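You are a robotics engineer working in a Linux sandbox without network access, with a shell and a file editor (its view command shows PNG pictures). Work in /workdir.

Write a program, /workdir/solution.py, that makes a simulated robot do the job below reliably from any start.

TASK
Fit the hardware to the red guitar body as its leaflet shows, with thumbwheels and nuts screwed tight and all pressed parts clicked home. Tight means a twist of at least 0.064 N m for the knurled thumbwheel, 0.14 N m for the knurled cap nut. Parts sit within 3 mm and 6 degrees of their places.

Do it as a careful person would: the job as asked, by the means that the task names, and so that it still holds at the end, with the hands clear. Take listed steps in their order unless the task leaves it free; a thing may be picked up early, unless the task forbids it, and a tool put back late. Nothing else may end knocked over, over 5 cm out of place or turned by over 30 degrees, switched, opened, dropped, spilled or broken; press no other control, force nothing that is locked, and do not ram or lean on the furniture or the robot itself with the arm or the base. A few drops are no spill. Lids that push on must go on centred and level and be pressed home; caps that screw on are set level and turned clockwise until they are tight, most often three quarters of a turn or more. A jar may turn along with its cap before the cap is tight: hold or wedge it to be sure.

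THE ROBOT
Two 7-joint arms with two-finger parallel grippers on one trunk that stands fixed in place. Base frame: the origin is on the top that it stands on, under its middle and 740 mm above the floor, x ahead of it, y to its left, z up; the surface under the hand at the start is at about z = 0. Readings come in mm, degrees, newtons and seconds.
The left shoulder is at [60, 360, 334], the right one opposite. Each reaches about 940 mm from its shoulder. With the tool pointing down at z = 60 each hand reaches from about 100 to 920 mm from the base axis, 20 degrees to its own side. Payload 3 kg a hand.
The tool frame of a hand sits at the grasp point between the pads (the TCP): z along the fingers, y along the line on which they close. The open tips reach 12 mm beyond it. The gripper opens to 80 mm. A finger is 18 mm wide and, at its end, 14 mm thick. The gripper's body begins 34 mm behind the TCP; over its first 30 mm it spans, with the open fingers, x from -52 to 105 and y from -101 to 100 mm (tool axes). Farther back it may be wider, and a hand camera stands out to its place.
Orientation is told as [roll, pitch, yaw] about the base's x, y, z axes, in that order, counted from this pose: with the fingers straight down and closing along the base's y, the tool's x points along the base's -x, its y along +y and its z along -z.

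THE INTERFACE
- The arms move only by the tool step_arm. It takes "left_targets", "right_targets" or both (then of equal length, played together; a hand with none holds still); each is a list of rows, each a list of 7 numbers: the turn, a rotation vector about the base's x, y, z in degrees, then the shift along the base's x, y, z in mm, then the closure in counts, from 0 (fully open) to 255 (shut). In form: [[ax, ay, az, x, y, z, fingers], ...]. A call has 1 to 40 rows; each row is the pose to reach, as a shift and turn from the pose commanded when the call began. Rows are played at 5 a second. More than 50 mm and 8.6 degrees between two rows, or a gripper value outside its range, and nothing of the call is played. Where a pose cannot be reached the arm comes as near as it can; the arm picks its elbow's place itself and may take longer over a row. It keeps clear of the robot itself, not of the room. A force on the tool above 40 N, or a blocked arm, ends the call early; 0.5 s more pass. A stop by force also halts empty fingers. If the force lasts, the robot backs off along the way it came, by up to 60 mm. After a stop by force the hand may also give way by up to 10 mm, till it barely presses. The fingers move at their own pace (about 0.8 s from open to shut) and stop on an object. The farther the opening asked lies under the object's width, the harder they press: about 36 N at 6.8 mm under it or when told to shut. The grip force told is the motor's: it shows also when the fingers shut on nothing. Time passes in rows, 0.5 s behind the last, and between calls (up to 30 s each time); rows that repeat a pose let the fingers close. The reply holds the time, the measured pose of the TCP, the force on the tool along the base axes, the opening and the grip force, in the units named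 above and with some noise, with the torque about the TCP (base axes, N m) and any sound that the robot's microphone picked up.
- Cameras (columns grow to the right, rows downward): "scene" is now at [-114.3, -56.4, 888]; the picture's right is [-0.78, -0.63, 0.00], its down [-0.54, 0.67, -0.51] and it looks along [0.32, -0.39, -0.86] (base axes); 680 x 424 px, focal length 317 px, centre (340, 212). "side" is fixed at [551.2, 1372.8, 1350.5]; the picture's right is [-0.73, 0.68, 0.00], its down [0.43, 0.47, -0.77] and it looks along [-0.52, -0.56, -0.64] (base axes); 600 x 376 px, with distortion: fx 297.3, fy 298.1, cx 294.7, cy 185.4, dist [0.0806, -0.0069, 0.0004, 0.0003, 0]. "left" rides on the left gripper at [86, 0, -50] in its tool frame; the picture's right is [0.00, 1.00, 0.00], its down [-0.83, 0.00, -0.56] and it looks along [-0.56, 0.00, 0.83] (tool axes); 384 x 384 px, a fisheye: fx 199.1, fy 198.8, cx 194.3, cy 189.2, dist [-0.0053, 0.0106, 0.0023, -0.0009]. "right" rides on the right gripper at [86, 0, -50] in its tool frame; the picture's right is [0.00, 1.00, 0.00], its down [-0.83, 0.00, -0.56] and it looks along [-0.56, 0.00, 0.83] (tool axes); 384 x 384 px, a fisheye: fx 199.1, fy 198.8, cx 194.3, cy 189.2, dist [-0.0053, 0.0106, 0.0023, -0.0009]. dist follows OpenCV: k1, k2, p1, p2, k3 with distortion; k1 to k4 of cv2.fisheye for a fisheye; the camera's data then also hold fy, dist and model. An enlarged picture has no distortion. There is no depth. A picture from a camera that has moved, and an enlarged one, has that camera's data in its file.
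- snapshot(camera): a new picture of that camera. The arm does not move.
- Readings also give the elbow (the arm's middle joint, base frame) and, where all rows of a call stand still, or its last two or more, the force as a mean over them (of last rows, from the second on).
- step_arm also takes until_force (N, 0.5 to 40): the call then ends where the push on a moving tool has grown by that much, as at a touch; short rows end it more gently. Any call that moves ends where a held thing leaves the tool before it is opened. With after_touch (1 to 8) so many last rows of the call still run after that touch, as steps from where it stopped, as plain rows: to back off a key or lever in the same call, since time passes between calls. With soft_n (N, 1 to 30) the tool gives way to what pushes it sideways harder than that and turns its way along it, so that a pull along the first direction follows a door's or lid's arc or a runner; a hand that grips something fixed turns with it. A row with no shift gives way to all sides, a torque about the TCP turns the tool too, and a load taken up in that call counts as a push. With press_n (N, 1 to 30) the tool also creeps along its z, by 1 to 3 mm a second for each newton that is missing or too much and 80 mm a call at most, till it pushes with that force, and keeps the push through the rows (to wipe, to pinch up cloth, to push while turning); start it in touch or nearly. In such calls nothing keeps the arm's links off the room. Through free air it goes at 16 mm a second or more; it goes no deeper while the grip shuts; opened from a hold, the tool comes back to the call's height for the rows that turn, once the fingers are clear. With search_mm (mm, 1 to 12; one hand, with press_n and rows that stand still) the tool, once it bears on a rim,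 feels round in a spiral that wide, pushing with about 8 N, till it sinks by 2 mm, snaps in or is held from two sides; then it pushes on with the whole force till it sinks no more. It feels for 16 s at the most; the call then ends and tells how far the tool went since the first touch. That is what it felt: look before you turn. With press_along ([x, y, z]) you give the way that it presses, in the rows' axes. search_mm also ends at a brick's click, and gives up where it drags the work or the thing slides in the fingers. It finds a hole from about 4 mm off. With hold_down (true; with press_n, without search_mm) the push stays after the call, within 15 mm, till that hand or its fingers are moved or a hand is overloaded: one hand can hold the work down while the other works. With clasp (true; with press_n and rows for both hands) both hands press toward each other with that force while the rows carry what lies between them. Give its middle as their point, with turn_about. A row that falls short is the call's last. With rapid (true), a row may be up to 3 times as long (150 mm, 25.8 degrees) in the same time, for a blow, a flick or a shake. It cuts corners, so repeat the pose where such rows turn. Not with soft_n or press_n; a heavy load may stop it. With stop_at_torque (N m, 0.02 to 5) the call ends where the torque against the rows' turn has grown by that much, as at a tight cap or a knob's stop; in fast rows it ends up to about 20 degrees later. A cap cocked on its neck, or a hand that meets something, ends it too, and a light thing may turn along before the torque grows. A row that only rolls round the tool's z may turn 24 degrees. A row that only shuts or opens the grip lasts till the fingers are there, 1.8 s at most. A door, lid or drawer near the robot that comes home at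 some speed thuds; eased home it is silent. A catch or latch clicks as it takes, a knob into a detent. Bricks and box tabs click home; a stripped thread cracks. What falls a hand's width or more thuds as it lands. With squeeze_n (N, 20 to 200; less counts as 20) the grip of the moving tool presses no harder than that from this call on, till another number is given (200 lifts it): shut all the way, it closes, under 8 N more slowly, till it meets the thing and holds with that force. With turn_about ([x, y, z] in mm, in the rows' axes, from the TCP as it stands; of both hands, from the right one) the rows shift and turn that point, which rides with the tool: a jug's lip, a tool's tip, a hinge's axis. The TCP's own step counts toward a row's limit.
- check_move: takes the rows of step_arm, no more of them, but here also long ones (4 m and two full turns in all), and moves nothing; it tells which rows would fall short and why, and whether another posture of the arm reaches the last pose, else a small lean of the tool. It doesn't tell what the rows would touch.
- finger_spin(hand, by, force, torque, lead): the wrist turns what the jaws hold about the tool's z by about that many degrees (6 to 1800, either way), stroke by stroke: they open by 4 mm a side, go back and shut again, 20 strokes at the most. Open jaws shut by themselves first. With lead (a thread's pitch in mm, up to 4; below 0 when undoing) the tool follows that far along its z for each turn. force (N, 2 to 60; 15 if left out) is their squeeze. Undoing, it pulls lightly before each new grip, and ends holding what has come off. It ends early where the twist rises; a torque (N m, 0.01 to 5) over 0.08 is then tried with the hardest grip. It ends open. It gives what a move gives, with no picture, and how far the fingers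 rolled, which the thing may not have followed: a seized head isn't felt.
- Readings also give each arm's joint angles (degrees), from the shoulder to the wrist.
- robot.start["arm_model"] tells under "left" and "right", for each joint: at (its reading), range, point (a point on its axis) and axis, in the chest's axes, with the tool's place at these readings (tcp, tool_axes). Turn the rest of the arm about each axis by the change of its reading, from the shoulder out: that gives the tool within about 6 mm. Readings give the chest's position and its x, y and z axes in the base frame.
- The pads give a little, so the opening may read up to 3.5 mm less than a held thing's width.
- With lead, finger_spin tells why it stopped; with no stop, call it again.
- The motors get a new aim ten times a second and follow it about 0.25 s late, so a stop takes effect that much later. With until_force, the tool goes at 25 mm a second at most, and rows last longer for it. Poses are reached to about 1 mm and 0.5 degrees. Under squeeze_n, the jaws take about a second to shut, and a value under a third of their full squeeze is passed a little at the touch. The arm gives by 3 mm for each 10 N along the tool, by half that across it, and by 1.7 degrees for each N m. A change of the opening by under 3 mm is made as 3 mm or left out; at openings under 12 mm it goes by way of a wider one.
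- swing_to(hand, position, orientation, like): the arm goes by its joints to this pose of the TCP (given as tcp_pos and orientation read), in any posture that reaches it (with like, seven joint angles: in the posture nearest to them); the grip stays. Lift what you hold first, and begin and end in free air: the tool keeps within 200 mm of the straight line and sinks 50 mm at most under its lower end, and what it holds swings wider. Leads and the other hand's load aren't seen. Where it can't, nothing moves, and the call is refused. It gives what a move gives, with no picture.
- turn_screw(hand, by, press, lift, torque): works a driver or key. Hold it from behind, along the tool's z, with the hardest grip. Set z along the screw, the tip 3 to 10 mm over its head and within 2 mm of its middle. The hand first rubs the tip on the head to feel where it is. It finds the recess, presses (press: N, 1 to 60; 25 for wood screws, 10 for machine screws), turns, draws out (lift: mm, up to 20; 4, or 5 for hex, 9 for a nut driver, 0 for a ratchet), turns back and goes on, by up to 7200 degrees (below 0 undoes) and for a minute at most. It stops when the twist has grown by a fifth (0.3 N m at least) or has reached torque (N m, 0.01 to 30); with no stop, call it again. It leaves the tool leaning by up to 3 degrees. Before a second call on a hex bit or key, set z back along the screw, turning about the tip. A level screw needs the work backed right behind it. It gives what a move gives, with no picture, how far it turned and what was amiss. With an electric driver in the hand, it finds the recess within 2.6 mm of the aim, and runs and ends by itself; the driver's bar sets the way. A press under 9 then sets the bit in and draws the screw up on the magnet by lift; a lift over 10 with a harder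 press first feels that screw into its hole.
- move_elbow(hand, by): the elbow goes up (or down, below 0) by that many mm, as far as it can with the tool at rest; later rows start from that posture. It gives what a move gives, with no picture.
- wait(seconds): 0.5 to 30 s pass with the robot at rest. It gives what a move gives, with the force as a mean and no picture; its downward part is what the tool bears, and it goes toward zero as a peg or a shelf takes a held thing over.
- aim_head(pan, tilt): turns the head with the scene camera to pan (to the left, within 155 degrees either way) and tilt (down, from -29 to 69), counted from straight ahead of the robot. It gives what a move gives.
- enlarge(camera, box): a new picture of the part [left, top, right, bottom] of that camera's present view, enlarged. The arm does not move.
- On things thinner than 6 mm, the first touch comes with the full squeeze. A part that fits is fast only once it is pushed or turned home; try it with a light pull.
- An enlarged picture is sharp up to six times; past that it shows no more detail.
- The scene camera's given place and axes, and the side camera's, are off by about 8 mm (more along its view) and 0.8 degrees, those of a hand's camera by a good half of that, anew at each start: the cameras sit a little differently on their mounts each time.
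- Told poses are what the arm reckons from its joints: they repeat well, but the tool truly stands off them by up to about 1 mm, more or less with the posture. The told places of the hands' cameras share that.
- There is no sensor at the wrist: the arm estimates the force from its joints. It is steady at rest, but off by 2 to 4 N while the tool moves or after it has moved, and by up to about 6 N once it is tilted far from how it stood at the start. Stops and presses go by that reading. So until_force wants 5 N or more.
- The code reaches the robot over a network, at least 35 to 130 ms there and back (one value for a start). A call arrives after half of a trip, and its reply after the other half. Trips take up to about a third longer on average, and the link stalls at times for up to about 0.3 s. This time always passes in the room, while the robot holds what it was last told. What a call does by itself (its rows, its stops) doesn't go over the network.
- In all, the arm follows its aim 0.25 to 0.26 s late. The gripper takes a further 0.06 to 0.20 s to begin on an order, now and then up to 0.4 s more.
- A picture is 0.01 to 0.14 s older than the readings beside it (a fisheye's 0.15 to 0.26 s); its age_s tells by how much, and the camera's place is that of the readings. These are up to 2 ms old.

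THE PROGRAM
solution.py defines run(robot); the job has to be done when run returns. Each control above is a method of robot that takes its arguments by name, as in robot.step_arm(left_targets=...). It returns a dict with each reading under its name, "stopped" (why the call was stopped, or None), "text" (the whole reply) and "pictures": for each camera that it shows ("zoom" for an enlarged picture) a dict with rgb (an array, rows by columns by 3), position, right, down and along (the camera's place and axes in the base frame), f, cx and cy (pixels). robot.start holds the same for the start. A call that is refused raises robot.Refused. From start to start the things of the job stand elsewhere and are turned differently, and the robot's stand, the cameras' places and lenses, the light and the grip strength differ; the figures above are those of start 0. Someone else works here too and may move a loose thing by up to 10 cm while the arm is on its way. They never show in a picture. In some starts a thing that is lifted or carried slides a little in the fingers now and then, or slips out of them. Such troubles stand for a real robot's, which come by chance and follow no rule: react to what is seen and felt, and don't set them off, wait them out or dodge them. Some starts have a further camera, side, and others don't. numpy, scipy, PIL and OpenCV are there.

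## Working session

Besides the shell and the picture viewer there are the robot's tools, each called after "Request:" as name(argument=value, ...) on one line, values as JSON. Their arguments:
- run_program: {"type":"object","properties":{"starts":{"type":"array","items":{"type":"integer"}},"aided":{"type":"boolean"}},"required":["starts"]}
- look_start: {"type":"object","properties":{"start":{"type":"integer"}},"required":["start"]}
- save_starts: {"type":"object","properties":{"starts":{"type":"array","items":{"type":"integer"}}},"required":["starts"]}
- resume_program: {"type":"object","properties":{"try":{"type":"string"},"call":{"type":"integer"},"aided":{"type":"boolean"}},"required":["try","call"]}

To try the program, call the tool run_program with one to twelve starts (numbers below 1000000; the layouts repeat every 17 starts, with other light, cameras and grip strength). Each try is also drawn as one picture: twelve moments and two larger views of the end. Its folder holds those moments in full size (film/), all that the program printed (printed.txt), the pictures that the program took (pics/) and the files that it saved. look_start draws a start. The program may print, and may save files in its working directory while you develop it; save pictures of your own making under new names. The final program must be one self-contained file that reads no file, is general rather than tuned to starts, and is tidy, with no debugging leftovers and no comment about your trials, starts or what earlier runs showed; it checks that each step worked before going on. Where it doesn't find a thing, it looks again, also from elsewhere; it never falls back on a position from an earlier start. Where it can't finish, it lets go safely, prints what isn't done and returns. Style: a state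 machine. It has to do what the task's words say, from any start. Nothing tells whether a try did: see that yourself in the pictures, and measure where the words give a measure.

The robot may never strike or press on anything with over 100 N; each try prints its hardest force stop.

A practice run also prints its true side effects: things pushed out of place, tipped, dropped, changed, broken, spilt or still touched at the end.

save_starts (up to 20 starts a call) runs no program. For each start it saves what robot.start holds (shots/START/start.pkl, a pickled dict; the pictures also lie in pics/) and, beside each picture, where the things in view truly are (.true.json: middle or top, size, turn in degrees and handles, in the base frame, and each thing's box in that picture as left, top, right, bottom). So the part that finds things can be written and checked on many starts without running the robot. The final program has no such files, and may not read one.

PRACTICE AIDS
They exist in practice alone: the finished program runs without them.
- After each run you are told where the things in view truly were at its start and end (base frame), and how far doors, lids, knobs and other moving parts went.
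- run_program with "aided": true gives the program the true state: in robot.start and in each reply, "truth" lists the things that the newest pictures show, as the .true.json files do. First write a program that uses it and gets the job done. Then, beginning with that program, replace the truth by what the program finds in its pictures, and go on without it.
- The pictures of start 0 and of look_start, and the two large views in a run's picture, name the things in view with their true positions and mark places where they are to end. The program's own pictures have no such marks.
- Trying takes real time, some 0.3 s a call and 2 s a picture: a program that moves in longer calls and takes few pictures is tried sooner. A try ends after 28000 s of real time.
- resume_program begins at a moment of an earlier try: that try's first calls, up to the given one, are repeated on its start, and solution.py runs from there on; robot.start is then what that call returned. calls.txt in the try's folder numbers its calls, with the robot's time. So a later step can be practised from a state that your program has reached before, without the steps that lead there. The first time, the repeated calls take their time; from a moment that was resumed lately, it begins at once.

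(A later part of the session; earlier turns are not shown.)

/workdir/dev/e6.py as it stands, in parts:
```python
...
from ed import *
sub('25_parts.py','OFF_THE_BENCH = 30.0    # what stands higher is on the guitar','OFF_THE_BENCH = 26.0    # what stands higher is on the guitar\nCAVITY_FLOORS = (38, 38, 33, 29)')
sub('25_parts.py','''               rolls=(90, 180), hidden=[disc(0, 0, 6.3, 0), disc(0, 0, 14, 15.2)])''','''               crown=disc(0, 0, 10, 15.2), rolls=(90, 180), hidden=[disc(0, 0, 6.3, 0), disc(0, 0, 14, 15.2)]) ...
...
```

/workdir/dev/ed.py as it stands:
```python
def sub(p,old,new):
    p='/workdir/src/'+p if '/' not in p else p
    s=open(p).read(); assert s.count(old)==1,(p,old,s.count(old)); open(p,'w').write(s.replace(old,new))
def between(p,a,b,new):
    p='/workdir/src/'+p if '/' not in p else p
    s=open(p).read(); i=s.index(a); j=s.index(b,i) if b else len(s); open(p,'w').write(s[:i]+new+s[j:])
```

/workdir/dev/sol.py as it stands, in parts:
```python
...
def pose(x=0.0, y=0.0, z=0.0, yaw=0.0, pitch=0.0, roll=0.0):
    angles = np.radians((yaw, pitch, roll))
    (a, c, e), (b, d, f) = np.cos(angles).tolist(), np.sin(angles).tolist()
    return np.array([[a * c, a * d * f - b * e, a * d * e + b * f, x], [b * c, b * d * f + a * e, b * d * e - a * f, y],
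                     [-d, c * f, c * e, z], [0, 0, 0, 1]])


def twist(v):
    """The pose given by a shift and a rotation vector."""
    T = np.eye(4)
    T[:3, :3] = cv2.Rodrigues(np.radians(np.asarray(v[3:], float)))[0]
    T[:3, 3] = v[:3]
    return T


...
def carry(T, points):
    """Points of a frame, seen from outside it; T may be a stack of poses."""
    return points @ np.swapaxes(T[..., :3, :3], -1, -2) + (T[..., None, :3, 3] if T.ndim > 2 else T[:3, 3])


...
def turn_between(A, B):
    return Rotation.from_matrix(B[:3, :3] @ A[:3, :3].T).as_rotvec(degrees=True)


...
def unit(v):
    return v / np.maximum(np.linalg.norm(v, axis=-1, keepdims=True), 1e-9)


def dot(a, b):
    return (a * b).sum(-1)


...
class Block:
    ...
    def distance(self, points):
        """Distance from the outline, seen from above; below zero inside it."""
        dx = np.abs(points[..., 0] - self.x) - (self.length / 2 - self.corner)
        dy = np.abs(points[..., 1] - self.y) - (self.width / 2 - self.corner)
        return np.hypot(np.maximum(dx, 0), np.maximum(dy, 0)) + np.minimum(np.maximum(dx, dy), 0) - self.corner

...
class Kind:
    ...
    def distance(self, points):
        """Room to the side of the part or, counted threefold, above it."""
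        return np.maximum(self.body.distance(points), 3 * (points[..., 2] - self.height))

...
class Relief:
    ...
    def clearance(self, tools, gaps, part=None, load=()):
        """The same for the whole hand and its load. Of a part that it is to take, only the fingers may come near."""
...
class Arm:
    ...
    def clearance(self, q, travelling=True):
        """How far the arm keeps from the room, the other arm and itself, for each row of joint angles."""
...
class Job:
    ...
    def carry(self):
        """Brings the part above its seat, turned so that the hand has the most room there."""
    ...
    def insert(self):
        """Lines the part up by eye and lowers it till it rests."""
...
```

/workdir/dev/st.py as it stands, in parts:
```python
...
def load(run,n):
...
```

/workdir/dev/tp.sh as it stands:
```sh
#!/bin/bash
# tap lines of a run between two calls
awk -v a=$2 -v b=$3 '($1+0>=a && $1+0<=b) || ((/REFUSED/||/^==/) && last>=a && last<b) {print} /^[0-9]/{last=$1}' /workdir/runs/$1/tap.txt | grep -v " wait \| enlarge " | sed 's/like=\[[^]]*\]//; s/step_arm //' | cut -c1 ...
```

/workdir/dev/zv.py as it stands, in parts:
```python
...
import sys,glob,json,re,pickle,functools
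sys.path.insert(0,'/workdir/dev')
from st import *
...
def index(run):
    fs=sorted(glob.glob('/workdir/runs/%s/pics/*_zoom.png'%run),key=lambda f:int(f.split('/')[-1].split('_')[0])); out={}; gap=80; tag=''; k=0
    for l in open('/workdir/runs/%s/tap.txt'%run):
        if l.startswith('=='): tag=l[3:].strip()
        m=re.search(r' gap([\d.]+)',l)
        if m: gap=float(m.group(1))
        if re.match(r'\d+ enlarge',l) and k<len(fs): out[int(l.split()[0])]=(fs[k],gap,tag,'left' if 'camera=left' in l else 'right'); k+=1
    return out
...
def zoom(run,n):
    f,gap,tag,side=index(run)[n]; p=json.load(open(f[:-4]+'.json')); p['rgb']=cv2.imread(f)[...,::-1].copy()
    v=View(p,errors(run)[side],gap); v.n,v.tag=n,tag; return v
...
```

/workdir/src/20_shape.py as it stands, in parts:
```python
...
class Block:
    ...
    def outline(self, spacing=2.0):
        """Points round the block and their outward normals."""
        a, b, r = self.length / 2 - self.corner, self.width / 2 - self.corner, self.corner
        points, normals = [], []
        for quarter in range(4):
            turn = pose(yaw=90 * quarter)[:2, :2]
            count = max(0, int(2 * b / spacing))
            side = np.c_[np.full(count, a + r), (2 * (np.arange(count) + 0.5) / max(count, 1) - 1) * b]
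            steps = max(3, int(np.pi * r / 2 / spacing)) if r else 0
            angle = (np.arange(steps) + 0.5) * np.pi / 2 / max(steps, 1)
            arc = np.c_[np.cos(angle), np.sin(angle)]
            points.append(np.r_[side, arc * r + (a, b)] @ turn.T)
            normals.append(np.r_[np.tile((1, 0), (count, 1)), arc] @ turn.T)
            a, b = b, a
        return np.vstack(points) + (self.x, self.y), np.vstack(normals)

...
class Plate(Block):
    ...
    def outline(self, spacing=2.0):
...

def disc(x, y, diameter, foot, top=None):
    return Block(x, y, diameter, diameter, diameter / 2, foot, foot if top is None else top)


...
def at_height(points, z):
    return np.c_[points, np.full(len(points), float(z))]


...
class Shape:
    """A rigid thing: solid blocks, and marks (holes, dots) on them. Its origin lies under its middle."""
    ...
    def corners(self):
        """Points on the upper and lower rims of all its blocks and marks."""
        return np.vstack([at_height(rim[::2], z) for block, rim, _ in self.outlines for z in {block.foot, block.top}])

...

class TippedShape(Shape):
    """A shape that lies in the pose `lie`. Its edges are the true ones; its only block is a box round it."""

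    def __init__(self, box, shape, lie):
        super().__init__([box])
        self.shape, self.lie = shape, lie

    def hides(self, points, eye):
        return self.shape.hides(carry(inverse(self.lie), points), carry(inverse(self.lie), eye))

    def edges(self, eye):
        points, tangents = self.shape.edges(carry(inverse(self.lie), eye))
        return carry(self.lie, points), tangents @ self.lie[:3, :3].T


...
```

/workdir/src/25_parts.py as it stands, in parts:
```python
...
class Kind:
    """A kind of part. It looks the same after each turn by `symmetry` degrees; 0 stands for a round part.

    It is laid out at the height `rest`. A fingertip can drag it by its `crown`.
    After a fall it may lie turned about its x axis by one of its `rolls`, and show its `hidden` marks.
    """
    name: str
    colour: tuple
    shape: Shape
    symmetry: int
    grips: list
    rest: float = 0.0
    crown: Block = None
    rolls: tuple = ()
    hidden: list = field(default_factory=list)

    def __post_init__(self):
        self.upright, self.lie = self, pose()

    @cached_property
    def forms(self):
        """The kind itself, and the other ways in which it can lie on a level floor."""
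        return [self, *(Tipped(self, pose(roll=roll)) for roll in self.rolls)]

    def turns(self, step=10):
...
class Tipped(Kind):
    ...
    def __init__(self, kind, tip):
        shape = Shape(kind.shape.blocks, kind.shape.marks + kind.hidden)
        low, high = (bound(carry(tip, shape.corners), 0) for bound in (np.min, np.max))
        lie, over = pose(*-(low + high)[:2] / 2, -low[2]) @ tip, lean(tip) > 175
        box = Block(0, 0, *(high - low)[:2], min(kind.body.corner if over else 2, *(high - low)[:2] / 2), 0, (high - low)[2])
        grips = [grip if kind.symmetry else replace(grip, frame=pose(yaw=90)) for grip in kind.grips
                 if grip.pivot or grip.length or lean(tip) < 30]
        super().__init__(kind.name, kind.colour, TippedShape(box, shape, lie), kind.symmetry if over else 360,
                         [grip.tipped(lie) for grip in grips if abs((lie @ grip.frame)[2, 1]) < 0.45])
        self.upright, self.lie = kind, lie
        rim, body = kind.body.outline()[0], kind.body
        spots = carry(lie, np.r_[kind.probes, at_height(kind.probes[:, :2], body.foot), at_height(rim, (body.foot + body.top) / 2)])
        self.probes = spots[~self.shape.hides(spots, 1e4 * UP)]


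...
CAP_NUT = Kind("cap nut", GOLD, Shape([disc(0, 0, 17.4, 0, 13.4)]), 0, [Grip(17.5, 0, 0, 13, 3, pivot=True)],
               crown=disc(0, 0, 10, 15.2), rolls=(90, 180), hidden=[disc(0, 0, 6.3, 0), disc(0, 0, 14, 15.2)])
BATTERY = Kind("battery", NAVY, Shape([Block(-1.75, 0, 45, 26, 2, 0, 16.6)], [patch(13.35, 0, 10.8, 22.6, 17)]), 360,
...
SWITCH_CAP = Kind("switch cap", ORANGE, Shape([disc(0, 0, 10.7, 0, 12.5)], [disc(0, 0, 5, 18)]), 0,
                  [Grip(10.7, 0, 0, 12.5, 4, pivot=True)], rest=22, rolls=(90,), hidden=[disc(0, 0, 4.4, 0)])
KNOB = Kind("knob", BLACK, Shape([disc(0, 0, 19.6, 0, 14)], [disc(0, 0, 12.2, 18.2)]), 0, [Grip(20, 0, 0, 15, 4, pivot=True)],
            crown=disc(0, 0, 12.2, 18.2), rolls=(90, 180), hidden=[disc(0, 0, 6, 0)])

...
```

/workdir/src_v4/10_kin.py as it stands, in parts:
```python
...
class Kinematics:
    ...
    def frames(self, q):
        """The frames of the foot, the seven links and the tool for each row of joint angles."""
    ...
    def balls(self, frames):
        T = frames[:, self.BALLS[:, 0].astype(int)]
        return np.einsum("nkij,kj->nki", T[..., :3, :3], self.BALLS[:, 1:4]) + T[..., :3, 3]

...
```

View /workdir/pics/g1.png

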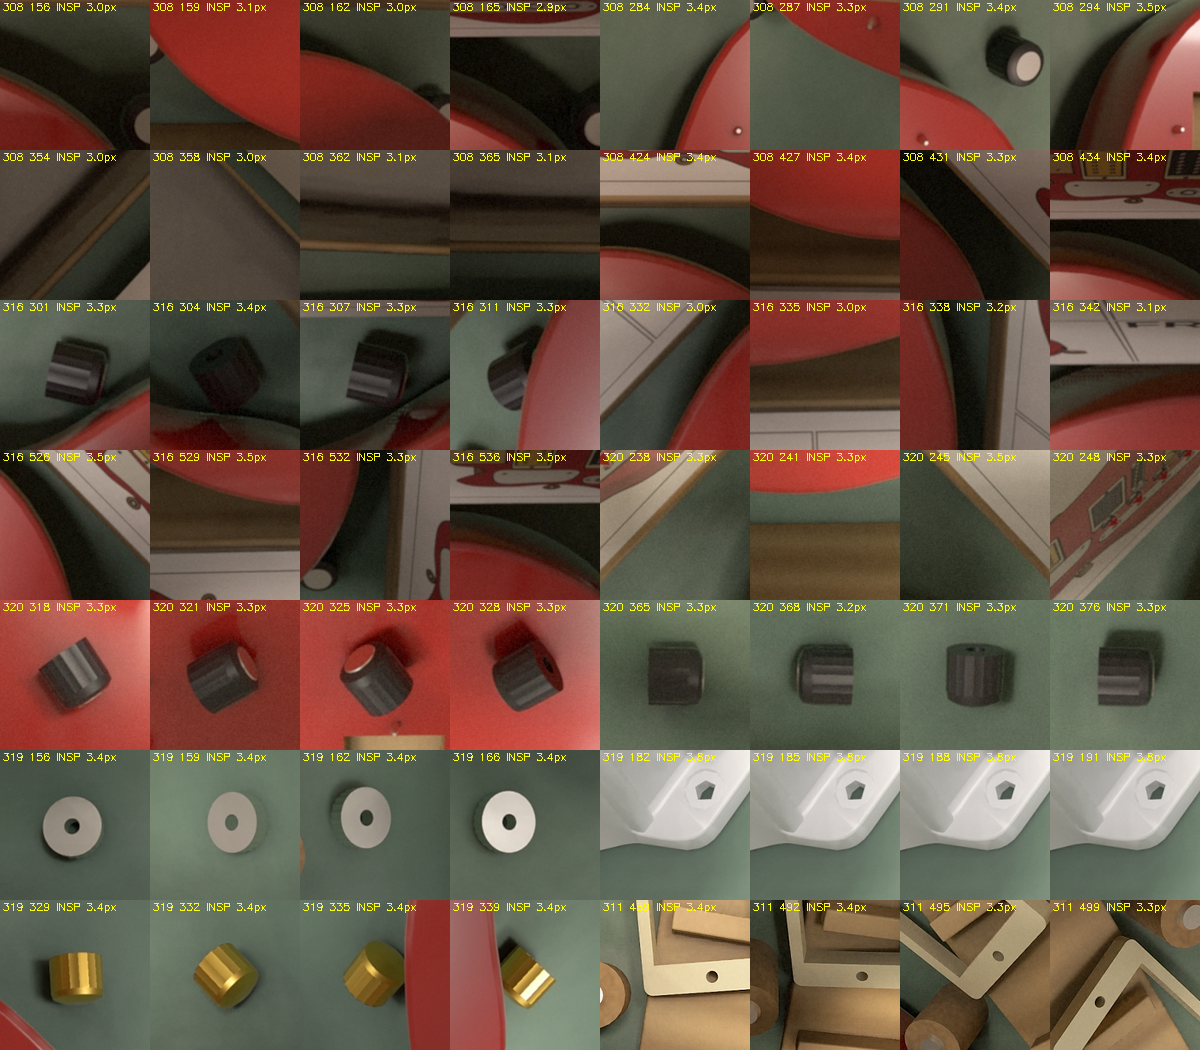

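```bash
cd /workdir && dev/tp.sh 038_start309 180 200 200 | grep -v "wait\|enlarge"; dev/tp.sh 038_start309 228 244 200 | grep -v "wait\|enlarge";  dev/tp.sh 038_start309 503 519 200 | grep -v "wait\|enlarge"; grep -n "#18[0-9]\|#19[0-9]\|#23[0-9]" runs/038_start309/log.txt
```

```text
181 263s right=1x[-0.1, 0.1, -0.3, -0.3, -0.7, -0.1, 118.0] -> [313.4, -693.4, 43.2] F[0.4, 1.4, -0.5] gap43.0 q[-41, 18, -9, 151, 11, 12, 100] 
182 265s right=3x[0.3, -0.3, 0.2, 0.3, -0.1, -30.0, 118.0] until_force=10 -> [313.1, -693.8, 13.0] F[-0.2, 0.7, -0.9] gap43.0 q[-44, 24, -5, 149, 15, 8, 97] 
184 267s right=1x[0, 0, 0, 0, 0, 0, 255] -> [313.2, -693.9, 13.2] F[0.0, 0.7, -1.0] gap9.8 q[-44, 24, -5, 149, 15, 8, 97] 
187 270s right=2x[0.0, 0.0, 0.0, 4.0, 2.0, 0.0, 255.0] until_force=12 -> [317.2, -692.2, 13.1] F[-0.1, 1.1, -1.2] gap9.5 q[-44, 24, -5, 149, 15, 8, 98] 
188 272s right=8x[0.0, 0.0, 0.0, 0.0, 0.0, 110.4, 255.0] -> [318.0, -691.8, 124.1] F[-1.0, 1.8, 1.3] gap9.5 q[-35, 3, -17, 153, 2, 25, 108] 
== SET_DOWN
189 274s swing_to  -> [376.3, -690.5, 287.0] F[0.5, 0.5, -1.6] gap9.8 q[-24, -6, -18, 131, -11, 67, 113] 
190 278s swing_to  -> [255.6, -717.8, 184.0] F[-1.0, 0.8, -1.3] gap9.5 q[-28, 2, -33, 138, 1, 62, 12] the right wrist leant on something, up to 35 N / stopped: the arm was blocked (hand on something o
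== RECOVER
== SET_DOWN
191 281s swing_to  -> [111.2, -717.3, 125.2] F[0.6, -0.5, -0.4] gap9.5 q[-23, 14, -38, 146, -44, 64, -26] 
194 284s right=3x[0.1, 1.7, -0.2, -0.5, 0.1, -69.0, 255.0] -> [110.1, -716.9, 56.3] F[-0.1, -0.7, 0.4] gap9.5 q[-24, 29, -35, 143, -40, 54, -24] 
195 285s right=6x[-0.3, -0.2, 0.1, 0.4, -0.2, -29.2, 255.0] until_force=8 -> [110.6, -716.7, 27.5] F[0.4, 0.2, -0.3] gap9.5 q[-26, 34, -33, 142, -39, 50, -23] 
196 287s right=6x[0.0, 0.2, 0.1, -0.1, -0.4, -7.9, 255.0] until_force=8 -> [111.2, -717.3, 22.1] F[0.5, -0.4, 0.5] gap9.5 q[-26, 35, -33, 141, -38, 50, -23] stopped in row 6: the force on the tool cha
198 290s right=1x[0, 0, 0, 0, 0, 0, 157] -> [111.2, -717.2, 22.0] F[0.4, -0.3, -0.1] gap30.5 q[-26, 36, -33, 141, -39, 50, -22] 
199 292s right=7x[0.0, 0.0, 0.0, 0.0, 0.0, 102.2, 157.0] -> [111.3, -717.4, 124.3] F[1.7, 0.0, 1.2] gap30.5 q[-20, 16, -40, 146, -44, 64, -26] 
== INSPECT
200 293s right=1x[0, 0, 0, 0, 0, 0, 0] -> [111.3, -717.5, 124.2] F[1.8, -0.2, 1.5] gap79.5 q[-20, 16, -40, 146, -44, 64, -26] 
228 331s right=3x[0.2, -0.1, 0.0, -0.2, 0.1, -29.6, 199.0] until_force=10 -> [102.8, -723.6, 12.6] F[0.0, 1.1, -0.3] gap17.2 q[-82, 20, -1, 158, 4, 1, -72] 
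230 333s right=1x[0, 0, 0, 0, 0, 0, 255] -> [102.8, -723.5, 12.7] F[-0.2, 1.3, -0.3] gap9.8 q[-82, 20, -1, 158, 4, 1, -72] 
233 336s right=8x[0.0, 0.0, 0.0, 0.0, 0.0, 110.6, 255.0] -> [102.8, -722.2, 123.7] F[-0.2, 0.3, -2.0] gap9.8 q[-78, -5, -5, 163, -2, 22, -69] 
== SET_DOWN
234 338s swing_to  -> [131.8, -700.5, 149.4] F[-0.8, -0.5, -0.1] gap9.8 q[-53, -15, -29, 167, -24, 24, -43] 
235 340s swing_to  -> [133.1, -735.8, 121.9] F[-0.6, -0.9, 0.7] gap9.8 q[-43, 6, -18, 154, -75, 55, -25] 
238 343s right=3x[-0.0, 0.0, -0.2, -0.1, -0.4, -69.1, 255.0] -> [132.7, -735.6, 52.7] F[-0.9, 0.7, 1.4] gap9.8 q[-43, 21, -18, 149, -80, 49, -15] 
239 345s right=6x[0.1, -0.1, 0.0, -0.5, -0.1, -29.2, 255.0] until_force=8 -> [132.1, -735.9, 23.1] F[-0.8, -1.5, 0.0] gap9.8 q[-43, 27, -17, 147, -81, 47, -11] 
240 346s right=5x[0.0, -0.1, 0.0, 0.1, 0.2, -7.1, 255.0] until_force=8 -> [132.5, -736.1, 17.0] F[-0.6, -0.3, 3.1] gap9.8 q[-43, 28, -17, 146, -82, 47, -10] 
242 348s right=1x[0, 0, 0, 0, 0, 0, 157] -> [132.7, -736.0, 16.1] F[-0.4, -0.7, 0.0] gap30.8 q[-44, 28, -17, 146, -82, 46, -10] 
243 350s right=7x[0.0, 0.0, 0.0, 0.0, 0.0, 103.1, 157.0] -> [132.0, -736.0, 119.7] F[-0.2, 0.4, -0.3] gap30.8 q[-42, 6, -19, 154, -76, 54, -25] 
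== INSPECT
244 352s right=1x[0, 0, 0, 0, 0, 0, 0] -> [132.1, -736.1, 119.5] F[-0.2, 0.6, -0.1] gap80.0 q[-42, 7, -19, 154, -76, 54, -25] 
503 714s right=4x[-0.0, 0.0, 0.2, -0.4, 0.3, -30.0, 199.0] until_force=10 -> [120.2, -737.3, 15.7] F[0.4, 0.0, -0.1] gap17.2 q[-63, 23, -20, 147, 76, 35, -159] 
505 716s right=1x[0, 0, 0, 0, 0, 0, 255] -> [120.2, -737.4, 15.9] F[0.4, -0.1, -0.1] gap9.5 q[-63, 23, -20, 147, 76, 34, -159] 
508 719s right=8x[0.0, 0.0, 0.0, 0.0, 0.0, 108.6, 255.0] -> [119.8, -737.4, 124.3] F[0.2, 0.4, 0.0] gap9.5 q[-60, 0, -27, 155, 48, 36, -134] 
== SET_DOWN
509 722s swing_to  -> [161.7, -683.1, 147.9] F[-1.4, 0.6, -0.5] gap9.5 q[-41, -12, -37, 161, 7, 39, -75] 
510 724s swing_to  -> [138.3, -737.0, 120.8] F[-0.4, 1.1, 0.2] gap9.5 q[-33, 9, -32, 147, -41, 52, -32] 
513 726s right=3x[0.0, 2.7, -0.1, -0.7, -0.3, -70.3, 255.0] -> [137.3, -737.3, 50.3] F[0.6, 0.8, 1.0] gap9.5 q[-30, 24, -33, 144, -37, 43, -30] 
514 728s right=6x[0.1, 0.0, 0.2, 0.2, 0.2, -28.8, 255.0] until_force=8 -> [137.0, -737.4, 21.9] F[0.6, 0.7, -1.0] gap9.5 q[-32, 30, -32, 142, -37, 39, -29] 
515 730s right=6x[0.0, -0.3, -0.2, 0.5, 0.3, -7.9, 255.0] until_force=8 -> [137.6, -736.3, 16.4] F[0.2, 1.0, 0.5] gap9.5 q[-32, 31, -31, 142, -36, 38, -28] stopped in row 6: the force on the tool chan
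517 732s right=1x[0, 0, 0, 0, 0, 0, 157] -> [137.1, -737.2, 16.2] F[0.2, 1.6, -0.4] gap30.5 q[-32, 31, -31, 142, -36, 38, -29] 
518 734s right=7x[0.0, 0.0, 0.0, 0.0, 0.0, 103.1, 157.0] -> [137.6, -737.0, 119.3] F[0.3, 0.2, 0.5] gap30.5 q[-28, 11, -36, 146, -40, 54, -33] 
== INSPECT
519 735s right=1x[0, 0, 0, 0, 0, 0, 0] -> [137.6, -737.1, 119.2] F[0.7, -0.1, 1.2] gap80.0 q[-28, 11, -36, 146, -40, 54, -33] 
29:      #186 see_held d [ 0.01 -0.02  0.32 -0.    1.61  0.  ] 0.28
34:      #193 see_held d [ 0.35  0.03  0.2   0.01 -1.75  0.  ] 0.37
44:      #232 see_held d [ 0.04  0.03  0.82  0.   -0.86  0.02] 0.51
46:      #237 see_held d [-0.   -0.01  0.16  0.    0.1   0.01] 0.60
```

```bash
cd /workdir && grep -h "leant\|blocked" runs/03[5678]_*/tap.txt | cut -c1-250 | head -20; sed -n 8,46p src/10_kin.py; cat > dev/t46.py <<'EOF'
from st import *
job=load('038_start309',166); a=job.right; K=a.kinematics
for q in ([-28, 2, -33, 138, 1, 62, 12],):
    f=K.frames(np.array(q,float)); b=K.balls(f)[0]; d=job.room.distance(b)-K.BALLS[:,4]
    print(f[0,-1,:3,3], a.clearance(np.array(q,float)))
    for k in np.argsort(d)[:4]: print(K.BALLS[k],b[k].round(),d[k].round(1))
    h=carry(f[0,-1],a.skin); print('hand',job.room.distance(h).min(), h[:,1].min(), 'wall y',job.room.guitar[1,3]-454)
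EOF
python3 dev/t46.py; grep -n "swing_to" runs/038_start309/calls.txt | sed -n 1,3p | cut -c1-250; sed -n 189,191p runs/038_start309/calls.txt | cut -c1-400
```

```text
190 278s swing_to like=[-22.5, 16.5, -39.7, 143.7, -43.7, 62.3, -29.0] -> [255.6, -717.8, 184.0] F[-1.0, 0.8, -1.3] gap9.5 q[-28, 2, -33, 138, 1, 62, 12] the right wrist leant on something, up to 35 N / stopped: the arm was blocked (hand on something
    LINKS = ((0, 0, 0), (0, 0, -90), (0, 316, 90), (82.5, 0, 90), (-82.5, 384, -90), (0, 0, 90), (88, 0, 90))
    TOOL = pose(z=207, yaw=135)
    SIGNS = {"right": (1, 1, 1, -1, 1, -1, 1), "left": (-1, 1, -1, -1, -1, -1, -1)}
    OFFSET = np.array((0, 0, 0, 0, 0, 180, 45))
    # Balls that cover the arm: link, centre in that link's frame, radius.
    BALLS = np.array([
        (0, 0, 0, -284, 85), (0, -70, 0, -284, 85), (0, 0, 0, -214, 70), (1, 0, 0, -164, 60), (1, 0, -20, -104, 60),
        (1, 0, -55, -44, 60), (1, 0, -72, 0, 62), (2, 0, 0, 72, 62), (2, 0, 0, 0, 60), (2, 0, -51, 50, 60),
        (2, 0, -106, 20, 60), (2, 0, -166, 0, 60), (3, 0, 0, -90, 60), (3, 40, 25, -45, 60), (3, 82, 55, 0, 62),
        (4, 0, 0, 55, 62), (4, 0, 0, 0, 60), (4, -42, 45, 25, 60), (4, -82, 90, 0, 60), (5, 0, 0, -234, 58),
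        (5, 0, 30, -184, 50), (5, 0, 75, -134, 35), (5, 0, 85, -79, 38), (5, 0, 80, 0, 55), (5, 0, 35, 0, 52),
        (6, 0, 0, 5, 52), (6, 44, 14, 0, 52), (6, 88, 39, 0, 50), (6, 88, -11, 0, 50), (7, 0, 0, 76, 46)], float)

    def __init__(self, start, side):
        model = start["arm_model"][side]
        chest = np.eye(4)
        chest[:3, :3], chest[:3, 3] = np.transpose(start["chest axes"]), start["chest position"]
        self.shoulder = chest @ pose(*model["point"][0])
        self.low, self.high = np.transpose(model["range"])
        self.sign = np.array(self.SIGNS[side])
        self.links = [pose(roll=roll) @ pose(x=a, z=d) for a, d, roll in self.LINKS]

    def frames(self, q):
        """The frames of the foot, the seven links and the tool for each row of joint angles."""
        angle = np.radians(np.atleast_2d(q) * self.sign + self.OFFSET)
        turns = np.tile(np.eye(4), (*angle.shape, 1, 1))
        turns[..., 0, 0] = turns[..., 1, 1] = np.cos(angle)
        turns[..., 1, 0], turns[..., 0, 1] = np.sin(angle), -np.sin(angle)
        chain = [np.tile(self.shoulder, (len(angle), 1, 1))]
        for joint, link in enumerate(self.links):
            chain.append(chain[-1] @ link @ turns[:, joint])
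        return np.stack(chain + [chain[-1] @ self.TOOL], 1)

    def balls(self, frames):
        T = frames[:, self.BALLS[:, 0].astype(int)]
        return np.einsum("nkij,kj->nki", T[..., :3, :3], self.BALLS[:, 1:4]) + T[..., :3, 3]

    def room_to_limits(self, q):
        return np.minimum(q - self.low, self.high - q).min(-1)
[ 258.15 -717.15  183.1 ] [1.83]
[ 6. 88. 39.  0. 50.] [ 303. -796.  412.] 4.8
[  6.  88. -11.   0.  50.] [ 294. -780.  365.] 20.9
[ 7.  0.  0. 76. 46.] [ 282. -759.  305.] 45.8
[ 6. 44. 14.  0. 52.] [ 279. -752.  405.] 47.0
hand 34.65495326989077 -816.5202130709912 wall y -851.1116929098827
2:2 4.5 s swing_to
3:3 6.2 s swing_to
4:4 8.6 s swing_to
189 274.2 s swing_to
190 278.1 s swing_to
191 281.0 s swing_to
```

```bash
cd /workdir && cat > dev/t47.py <<'EOF'
import glob,re,numpy as np
np.set_printoptions(suppress=True,linewidth=200)
for f in sorted(glob.glob('runs/03[5678]_*/tap.txt')):
    prev={}
    for l in open(f):
        m=re.search(r' q(\[.*?\])',l)
        if not m: continue
        q=np.array(eval(m[1]),float)
        if 'swing_to' in l and 'stopped' in l and last is not None:
            g=np.array(eval(re.search(r'like=(\[.*?\])',l)[1])); d=g-last; s=(q-last)@d/(d@d)
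            print(f[5:17],l.split()[0],'d',d.round(),'s%.2f'%s,'off',(q-last-s*d).round(),'z',re.search(r'-> \[.*?, .*?, (.*?)\]',l)[1])
        last=q
EOF
python3 dev/t47.py
```

```text
035_start53/ 531 d [-14. -17.   5. -40.   7.  19. -79.] s0.17 off [-3.  3.  4. -1. -0.  9.  3.] z 174.1
035_start55/ 342 d [-34. -24.  -5.  19.  15.   6.  22.] s0.39 off [ 3. -1. -5.  2.  1. -0.  1.] z 340.0
037_start204 373 d [ 30.   4. -15.  -1. -34.   1.  12.] s0.49 off [ 0.  0. -1.  0.  1. -0.  0.] z 197.4
037_start204 1451 d [ -15.   -9.  -11.   12.    2.   -3. -113.] s0.98 off [-6.  0.  6.  1.  0. -0.  0.] z 120.3
037_start204 1536 d [-26.  -1.  -6.   1.  -2.  -0.  14.] s0.97 off [ 1. -0. -1.  0. -0.  0.  0.] z 118.5
037_start206 179 d [ 2. 11.  0. -2. -3. -7. 99.] s0.66 off [ -1. -10.  -1.   6.  -1.  -6.   1.] z 180.2
037_start206 345 d [  -8.  -20.    7.   36.   -4.   -7. -116.] s0.10 off [-1.  0.  1.  1. -1. -0.  0.] z 119.8
037_start206 1777 d [-10.  -8.  14.  14.  51. -18. -20.] s0.87 off [-2. -0.  2.  0. -1. -2.  2.] z 140.2
037_start206 2065 d [-28.  -2.  15.   6.  54. -21.   2.] s0.56 off [-1.  0. -0. -1.  0.  3.  7.] z 139.1
037_start207 407 d [  -9.  -18.   21.    7.   13.   38. -151.] s0.43 off [-14.   1.  14.   4.  25. -22.  -0.] z 119.0
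037_start211 1331 d [-37.  10.  34.   6.  30. -11.  -4.] s1.00 off [-1.  1.  2.  0. -3. -0.  3.] z 127.9
037_start211 1590 d [-18. -23. -31.  13.  -1.  -1.   7.] s1.03 off [ 2.  0. -1. -0. -1.  0.  1.] z 244.8
037_start217 792 d [ -3. -24.  22.   8. -20.   6. -84.] s0.74 off [ 3. -3. -2.  4. -1. -9.  0.] z 131.3
037_start217 1513 d [  6. -36. -15.   0.   8.  -8.   4.] s0.51 off [-7. -3.  6.  1.  6. -1. -6.] z 260.8
037_start217 2168 d [-42.   1. -25.  -1.  -7.   0.  29.] s0.00 off [0. 0. 0. 0. 0. 0. 0.] z 118.9
037_start220 1591 d [ -9.  10.  37.  14.   4.   2. -63.] s0.82 off [-1.  3.  3. -2. -1.  4.  2.] z 240.1
038_start309 190 d [   2.   22.  -22.   13.  -33.   -5. -142.] s0.65 off [-5. -7. -1. -1. 33. -2. -9.] z 184.0
038_start309 829 d [  5.   4.  -4.   3. -37.  -4.  25.] s0.15 off [ 1. -1. -1. -0. -0.  1. -1.] z 231.4
```

```bash
cd /workdir && cat > dev/t47.py <<'EOF'
from st import *
job=load('038_start309',166); K=job.right.kinematics
for f in sorted(glob.glob('runs/03[5678]_*/tap.txt')):
    for l in open(f):
        m=re.search(r' q(\[.*?\])',l)
        if not m: continue
        q=np.array(eval(m[1]),float)
        if 'swing_to' in l and 'stopped' in l:
            g=np.array(eval(re.search(r'like=(\[.*?\])',l)[1])); S=np.linspace(0,1,101)
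            A,B,C=K.frames(np.array([last,g,q]))[:,-1]; J=K.frames(last+S[:,None]*(g-last))[:,-1]
            L=np.array([pose(*(A[:3,3]+s*(B-A)[:3,3]))@twist((0,0,0,*s*turn_between(A,B)))@pose(*-A[:3,3])@A for s in S]); out=''
            for P in (J,L):
                e=np.array([(np.linalg.norm(T[:3,3]-C[:3,3]),np.linalg.norm(turn_between(T,C))) for T in P]); k=(e@(1,4)).argmin(); out+=' | s%.2f %3.0fmm %2.0fdeg dz%4.0f'%(S[k],*e[k],C[2,3]-P[k][2,3])
            print(f[5:17],l.split()[0],out,'len %.0f turn %.0f'%(np.linalg.norm((B-A)[:3,3]),np.linalg.norm(turn_between(A,B))))
        last=q
EOF
python3 dev/t47.py
```

```text
035_start53/ 531  | s0.13   4mm  6deg dz  -1 | s0.12  29mm  3deg dz -13 len 510 turn 80
035_start55/ 342  | s0.43   9mm  1deg dz  -9 | s0.44  34mm  1deg dz  -4 len 382 turn 69
037_start204 373  | s0.46   4mm  1deg dz  -3 | s0.49   4mm  2deg dz  -2 len 94 turn 37
037_start204 1451  | s0.98   8mm  1deg dz  -5 | s0.98   8mm  1deg dz  -5 len 209 turn 85
037_start204 1536  | s1.00   3mm  1deg dz  -1 | s1.00   3mm  1deg dz  -1 len 178 turn 44
037_start206 179  | s0.68   4mm 10deg dz  -1 | s0.67   3mm  9deg dz  -1 len 39 turn 95
037_start206 345  | s0.09   6mm  1deg dz  -3 | s0.09   8mm  1deg dz  -3 len 117 turn 118
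037_start206 1777  | s0.93   8mm  1deg dz   2 | s0.93   9mm  0deg dz   3 len 47 turn 35
037_start206 2065  | s0.64   1mm  5deg dz  -0 | s0.64  20mm  5deg dz   2 len 151 turn 73
037_start207 407  | s0.25   7mm 15deg dz   7 | s0.25   7mm  6deg dz  -3 len 208 turn 153
037_start211 1331  | s0.98   1mm  0deg dz   0 | s0.98   1mm  0deg dz  -1 len 158 turn 37
037_start211 1590  | s1.00   1mm  1deg dz   1 | s1.00   1mm  1deg dz   1 len 295 turn 55
037_start217 792  | s0.75   3mm  6deg dz  -2 | s0.75  15mm  3deg dz -12 len 209 turn 121
037_start217 1513  | s0.56   4mm  4deg dz   2 | s0.54  25mm  2deg dz -11 len 286 turn 45
037_start217 2168  | s0.00   0mm  0deg dz   0 | s0.00   0mm  0deg dz   0 len 382 turn 89
037_start220 1591  | s0.83   1mm  5deg dz   0 | s0.84  15mm  4deg dz  10 len 202 turn 87
038_start309 190  | s0.48  10mm 32deg dz   0 | s0.50  25mm 26deg dz -21 len 316 turn 151
038_start309 829  | s0.21  14mm  0deg dz  13 | s0.18  14mm  1deg dz  12 len 50 turn 21
```

```bash
cd /workdir && cp -r src src_v5 && cat > dev/e8.py <<'EOF'
import sys; sys.path.insert(0,'/workdir/dev')
from ed import *
sub('20_shape.py','''class TippedShape(Shape):''','''class DomedShape(Shape):
    """A round block with a smooth dome on it, which is given by a few rings. The dome shows only in the outline."""

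    def __init__(self, block, rings, marks):
        super().__init__([block], rings + marks)
        self.ends = [Shape([], [mark]) for mark in (*marks, disc(0, 0, block.width, 0))]

    def edges(self, eye):
        rays = unit(self.corners - eye)
        flat = rays @ np.linalg.svd(eye[None])[2][1:].T
        hull = self.corners[cv2.convexHull(np.float32(flat), returnPoints=False)[:, 0]]
        points, tangents = spaced(hull, 1.2)
        for end in self.ends:
            mark, rim, normals = end.outlines[0]
            if (eye[2] - mark.top) * (mark.top - 1) > 0:
                shown = (dot(eye[:2] - rim, normals) > 0) | (mark.width < self.blocks[0].width)
                points = np.r_[points, at_height(rim[shown], mark.top)]
                tangents = np.r_[tangents, at_height(normals[shown, ::-1] * (-1, 1), 0)]
        return points, tangents


class TippedShape(Shape):''')
between('20_shape.py','''        points, normals = [], []
        for a, b in zip(self.corners''','''

def disc(''','''        points, tangents = spaced(self.corners, spacing)
        return points, tangents[:, ::-1] * (1, -1)


def spaced(corners, spacing):
    """Points along a closed line through the corners, and the line's directions there."""
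    points, tangents = [], []
    for a, b in zip(corners, np.roll(corners, -1, 0)):
        count = max(1, round(np.linalg.norm(b - a) / spacing))
        points.append(a + (np.arange(count)[:, None] + 0.5) / count * (b - a))
        tangents.append(np.tile(unit(b - a), (count, 1)))
    return np.vstack(points), np.vstack(tangents)
''')
sub('20_shape.py','''        self.ends = [Shape([], [mark]) for mark in (*marks, disc(0, 0, block.width, 0))]
''','''        self.ends = Shape([], marks + [disc(0, 0, block.width, 0)]).outlines
''')
sub('20_shape.py','''        for end in self.ends:
            mark, rim, normals = end.outlines[0]
''','''        for mark, rim, normals in self.ends:
''')
sub('25_parts.py','''    After a fall it may lie turned about its x axis by one of its `rolls`, and show its `hidden` marks.
''','''    After a fall it may lie turned about its x axis by one of its `rolls`, and show its `hidden` marks and its `dome`.
''')
sub('25_parts.py','''    hidden: list = field(default_factory=list)
''','''    hidden: list = field(default_factory=list)
    dome: list = None
''')
sub('25_parts.py','''        shape = Shape(kind.shape.blocks, kind.shape.marks + kind.hidden)
''','''        marks = kind.shape.marks + kind.hidden
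        shape = DomedShape(kind.body, kind.dome, marks) if kind.dome else Shape(kind.shape.blocks, marks)
''')
sub('25_parts.py',"hidden=[disc(0, 0, 6.3, 0), disc(0, 0, 14, 15.2)])","hidden=[disc(0, 0, 6.3, 0)], dome=[disc(0, 0, 14.2, 15.2)])")
sub('25_parts.py',"rest=22, rolls=(90,), hidden=[disc(0, 0, 4.4, 0)])","rest=22, rolls=(90,), hidden=[disc(0, 0, 4.4, 0)],\n                  dome=[disc(0, 0, 9, 15.5), disc(0, 0, 5.4, 18)])")
sub('25_parts.py',"rolls=(90, 180), hidden=[disc(0, 0, 6, 0)])","rolls=(90, 180), hidden=[disc(0, 0, 6, 0)],\n            dome=[disc(0, 0, 18, 16.3), disc(0, 0, 14, 17.6)])")
EOF
python3 dev/e8.py && python3 dev/build.py && cat > dev/insp.py <<'EOF'
# the INSPECT cases of a batch
from zv import *
def cases(batch='038'):
    out=[]
    for d in sorted(glob.glob('/workdir/runs/%s_start*'%batch)):
        run=d.split('/')[-1]; n=None; seen=set()
        for l in open(d+'/log.txt'):
            m=re.match(r'  \[(\d+) \d+s cpu\d+\] INSPECT',l)
            if m: n=int(m[1])
            if l.startswith('INSPECTED'):
                m=re.match(r'INSPECTED (.*?) \[(.*?)\] yaw(\S+) lie(\S+) -> (\w+) \|(.*)',l); p=np.array([float(v) for v in m[2].split()])
                ts=[np.array(t,float) for t in re.findall(r'\[(-?\d+), (-?\d+), (-?\d+)\] y(\S+) t(\d+)',m[6])]; ts=[t for t in ts if np.linalg.norm(t[:2]-p[:2])<22]
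                key=(m[1],*(p[:2]/3).round(),m[4])
                if key not in seen: out.append(dict(run=run,n=n,kind=m[1],p=p,lie=float(m[4]),ok=m[5]!='SEEK',truth=ts[0] if ts else None))
                seen.add(key)
    return out
def views_of(c):
    idx=index(c['run']); ks=[k for k in idx if k>c['n']]; out=[]
    for k in ks[:4]:
        if idx[k][2]!='INSPECT' or k>c['n']+26: break
        out.append(zoom(c['run'],k))
    return out
if __name__=='__main__':
    cs=cases(); print(len(cs))
    for i,c in enumerate(cs):
        if c['truth'] is None: print(i,c['run'][-3:],c['n'],c['kind'],c['p'],c['lie'],c['ok'],end=' ; ')
EOF
python3 dev/insp.py; cat dev/pfit.py | grep -n "def draw" -A14
```

```text
82
0 308 152 knob [ 521. -280.   10.] 90.0 True ; 1 308 255 knob [ 403. -411.   16.] 180.0 False ; 2 308 279 knob [ 269. -312.   52.] 90.0 True ; 3 308 320 knob [ 134. -450.   32.] 90.0 False ; 4 308 350 knob [ 320. -583.   16.] 90.0 True ; 5 308 396 knob [ 397. -423.   23.] 180.0 False ; 6 308 420 knob [ 537. -247.   31.] 90.0 True ; 19 309 655 cap nut [ 311. -594.   10.] 161.0 True ; 20 309 702 cap nut [608. -19.   9.] 90.0 True ; 21 309 746 cap nut [605. -34.   8.] 180.0 True ; 22 309 794 cap nut [612. -13.   9.] 90.0 True ; 23 309 838 cap nut [643. 108.   9.] 90.0 False ; 24 309 868 cap nut [522. -28.   9.] 90.0 True ; 25 309 915 cap nut [609. -36.   7.] 0.0 True ; 40 311 485 thumbwheel [374. -71.  17.] 90.0 True ; 42 312 172 cap nut [400. -99.   7.] 0.0 True ; 43 312 201 cap nut [400. -62.   7.] 0.0 False ; 45 312 533 cap nut [ 504. -260.    7.] 0.0 True ; 46 312 595 cap nut [ 515. -242.    7.] 0.0 True ; 54 316 328 knob [ 536. -348.   47.] 90.0 True ; 55 316 474 knob [ 410. -485.   17.] 90.0 False ; 56 316 497 knob [ 535. -407.   32.] 90.0 False ; 57 316 522 knob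 [ 536. -403.   52.] 90.0 True ; 58 316 604 knob [ 536. -400.   51.] 90.0 True ; 65 319 152 cap nut [ 212. -451.   15.] 180.0 False ; 66 319 176 cap nut [  66. -263.   39.] 102.0 True ; 68 319 325 cap nut [ 230. -384.    9.] 90.0 False ; 69 319 349 cap nut [ 135. -562.   31.] 90.0 False ; 70 319 380 cap nut [ 155. -736.   22.] 180.0 False ; 71 319 404 cap nut [ 198. -766.   23.] 90.0 False ; 72 319 427 cap nut [ 214. -776.   23.] 90.0 False ; 73 319 456 cap nut [ 174. -752.   23.] 90.0 False ; 74 320 150 thumbwheel [ 421. -309.   54.] 0.0 True ; 75 320 233 knob [ 540. -231.   10.] 90.0 True ; 33:def draw(v,S,T,k=1):
34-    im=cv2.resize(bgr(v.rgb,.75),None,fx=k,fy=k,interpolation=cv2.INTER_CUBIC); P,_=S.edges(carry(inverse(T),v.eye))
35-    for u in np.round((v.project(carry(T,P))+.5)*k-.5).astype(int):
36-        if 0<=u[0]<im.shape[1]-1 and 0<=u[1]<im.shape[0]-1: im[u[1]:u[1]+2,u[0]:u[0]+2]=(255,0,255)
37-    return im
```

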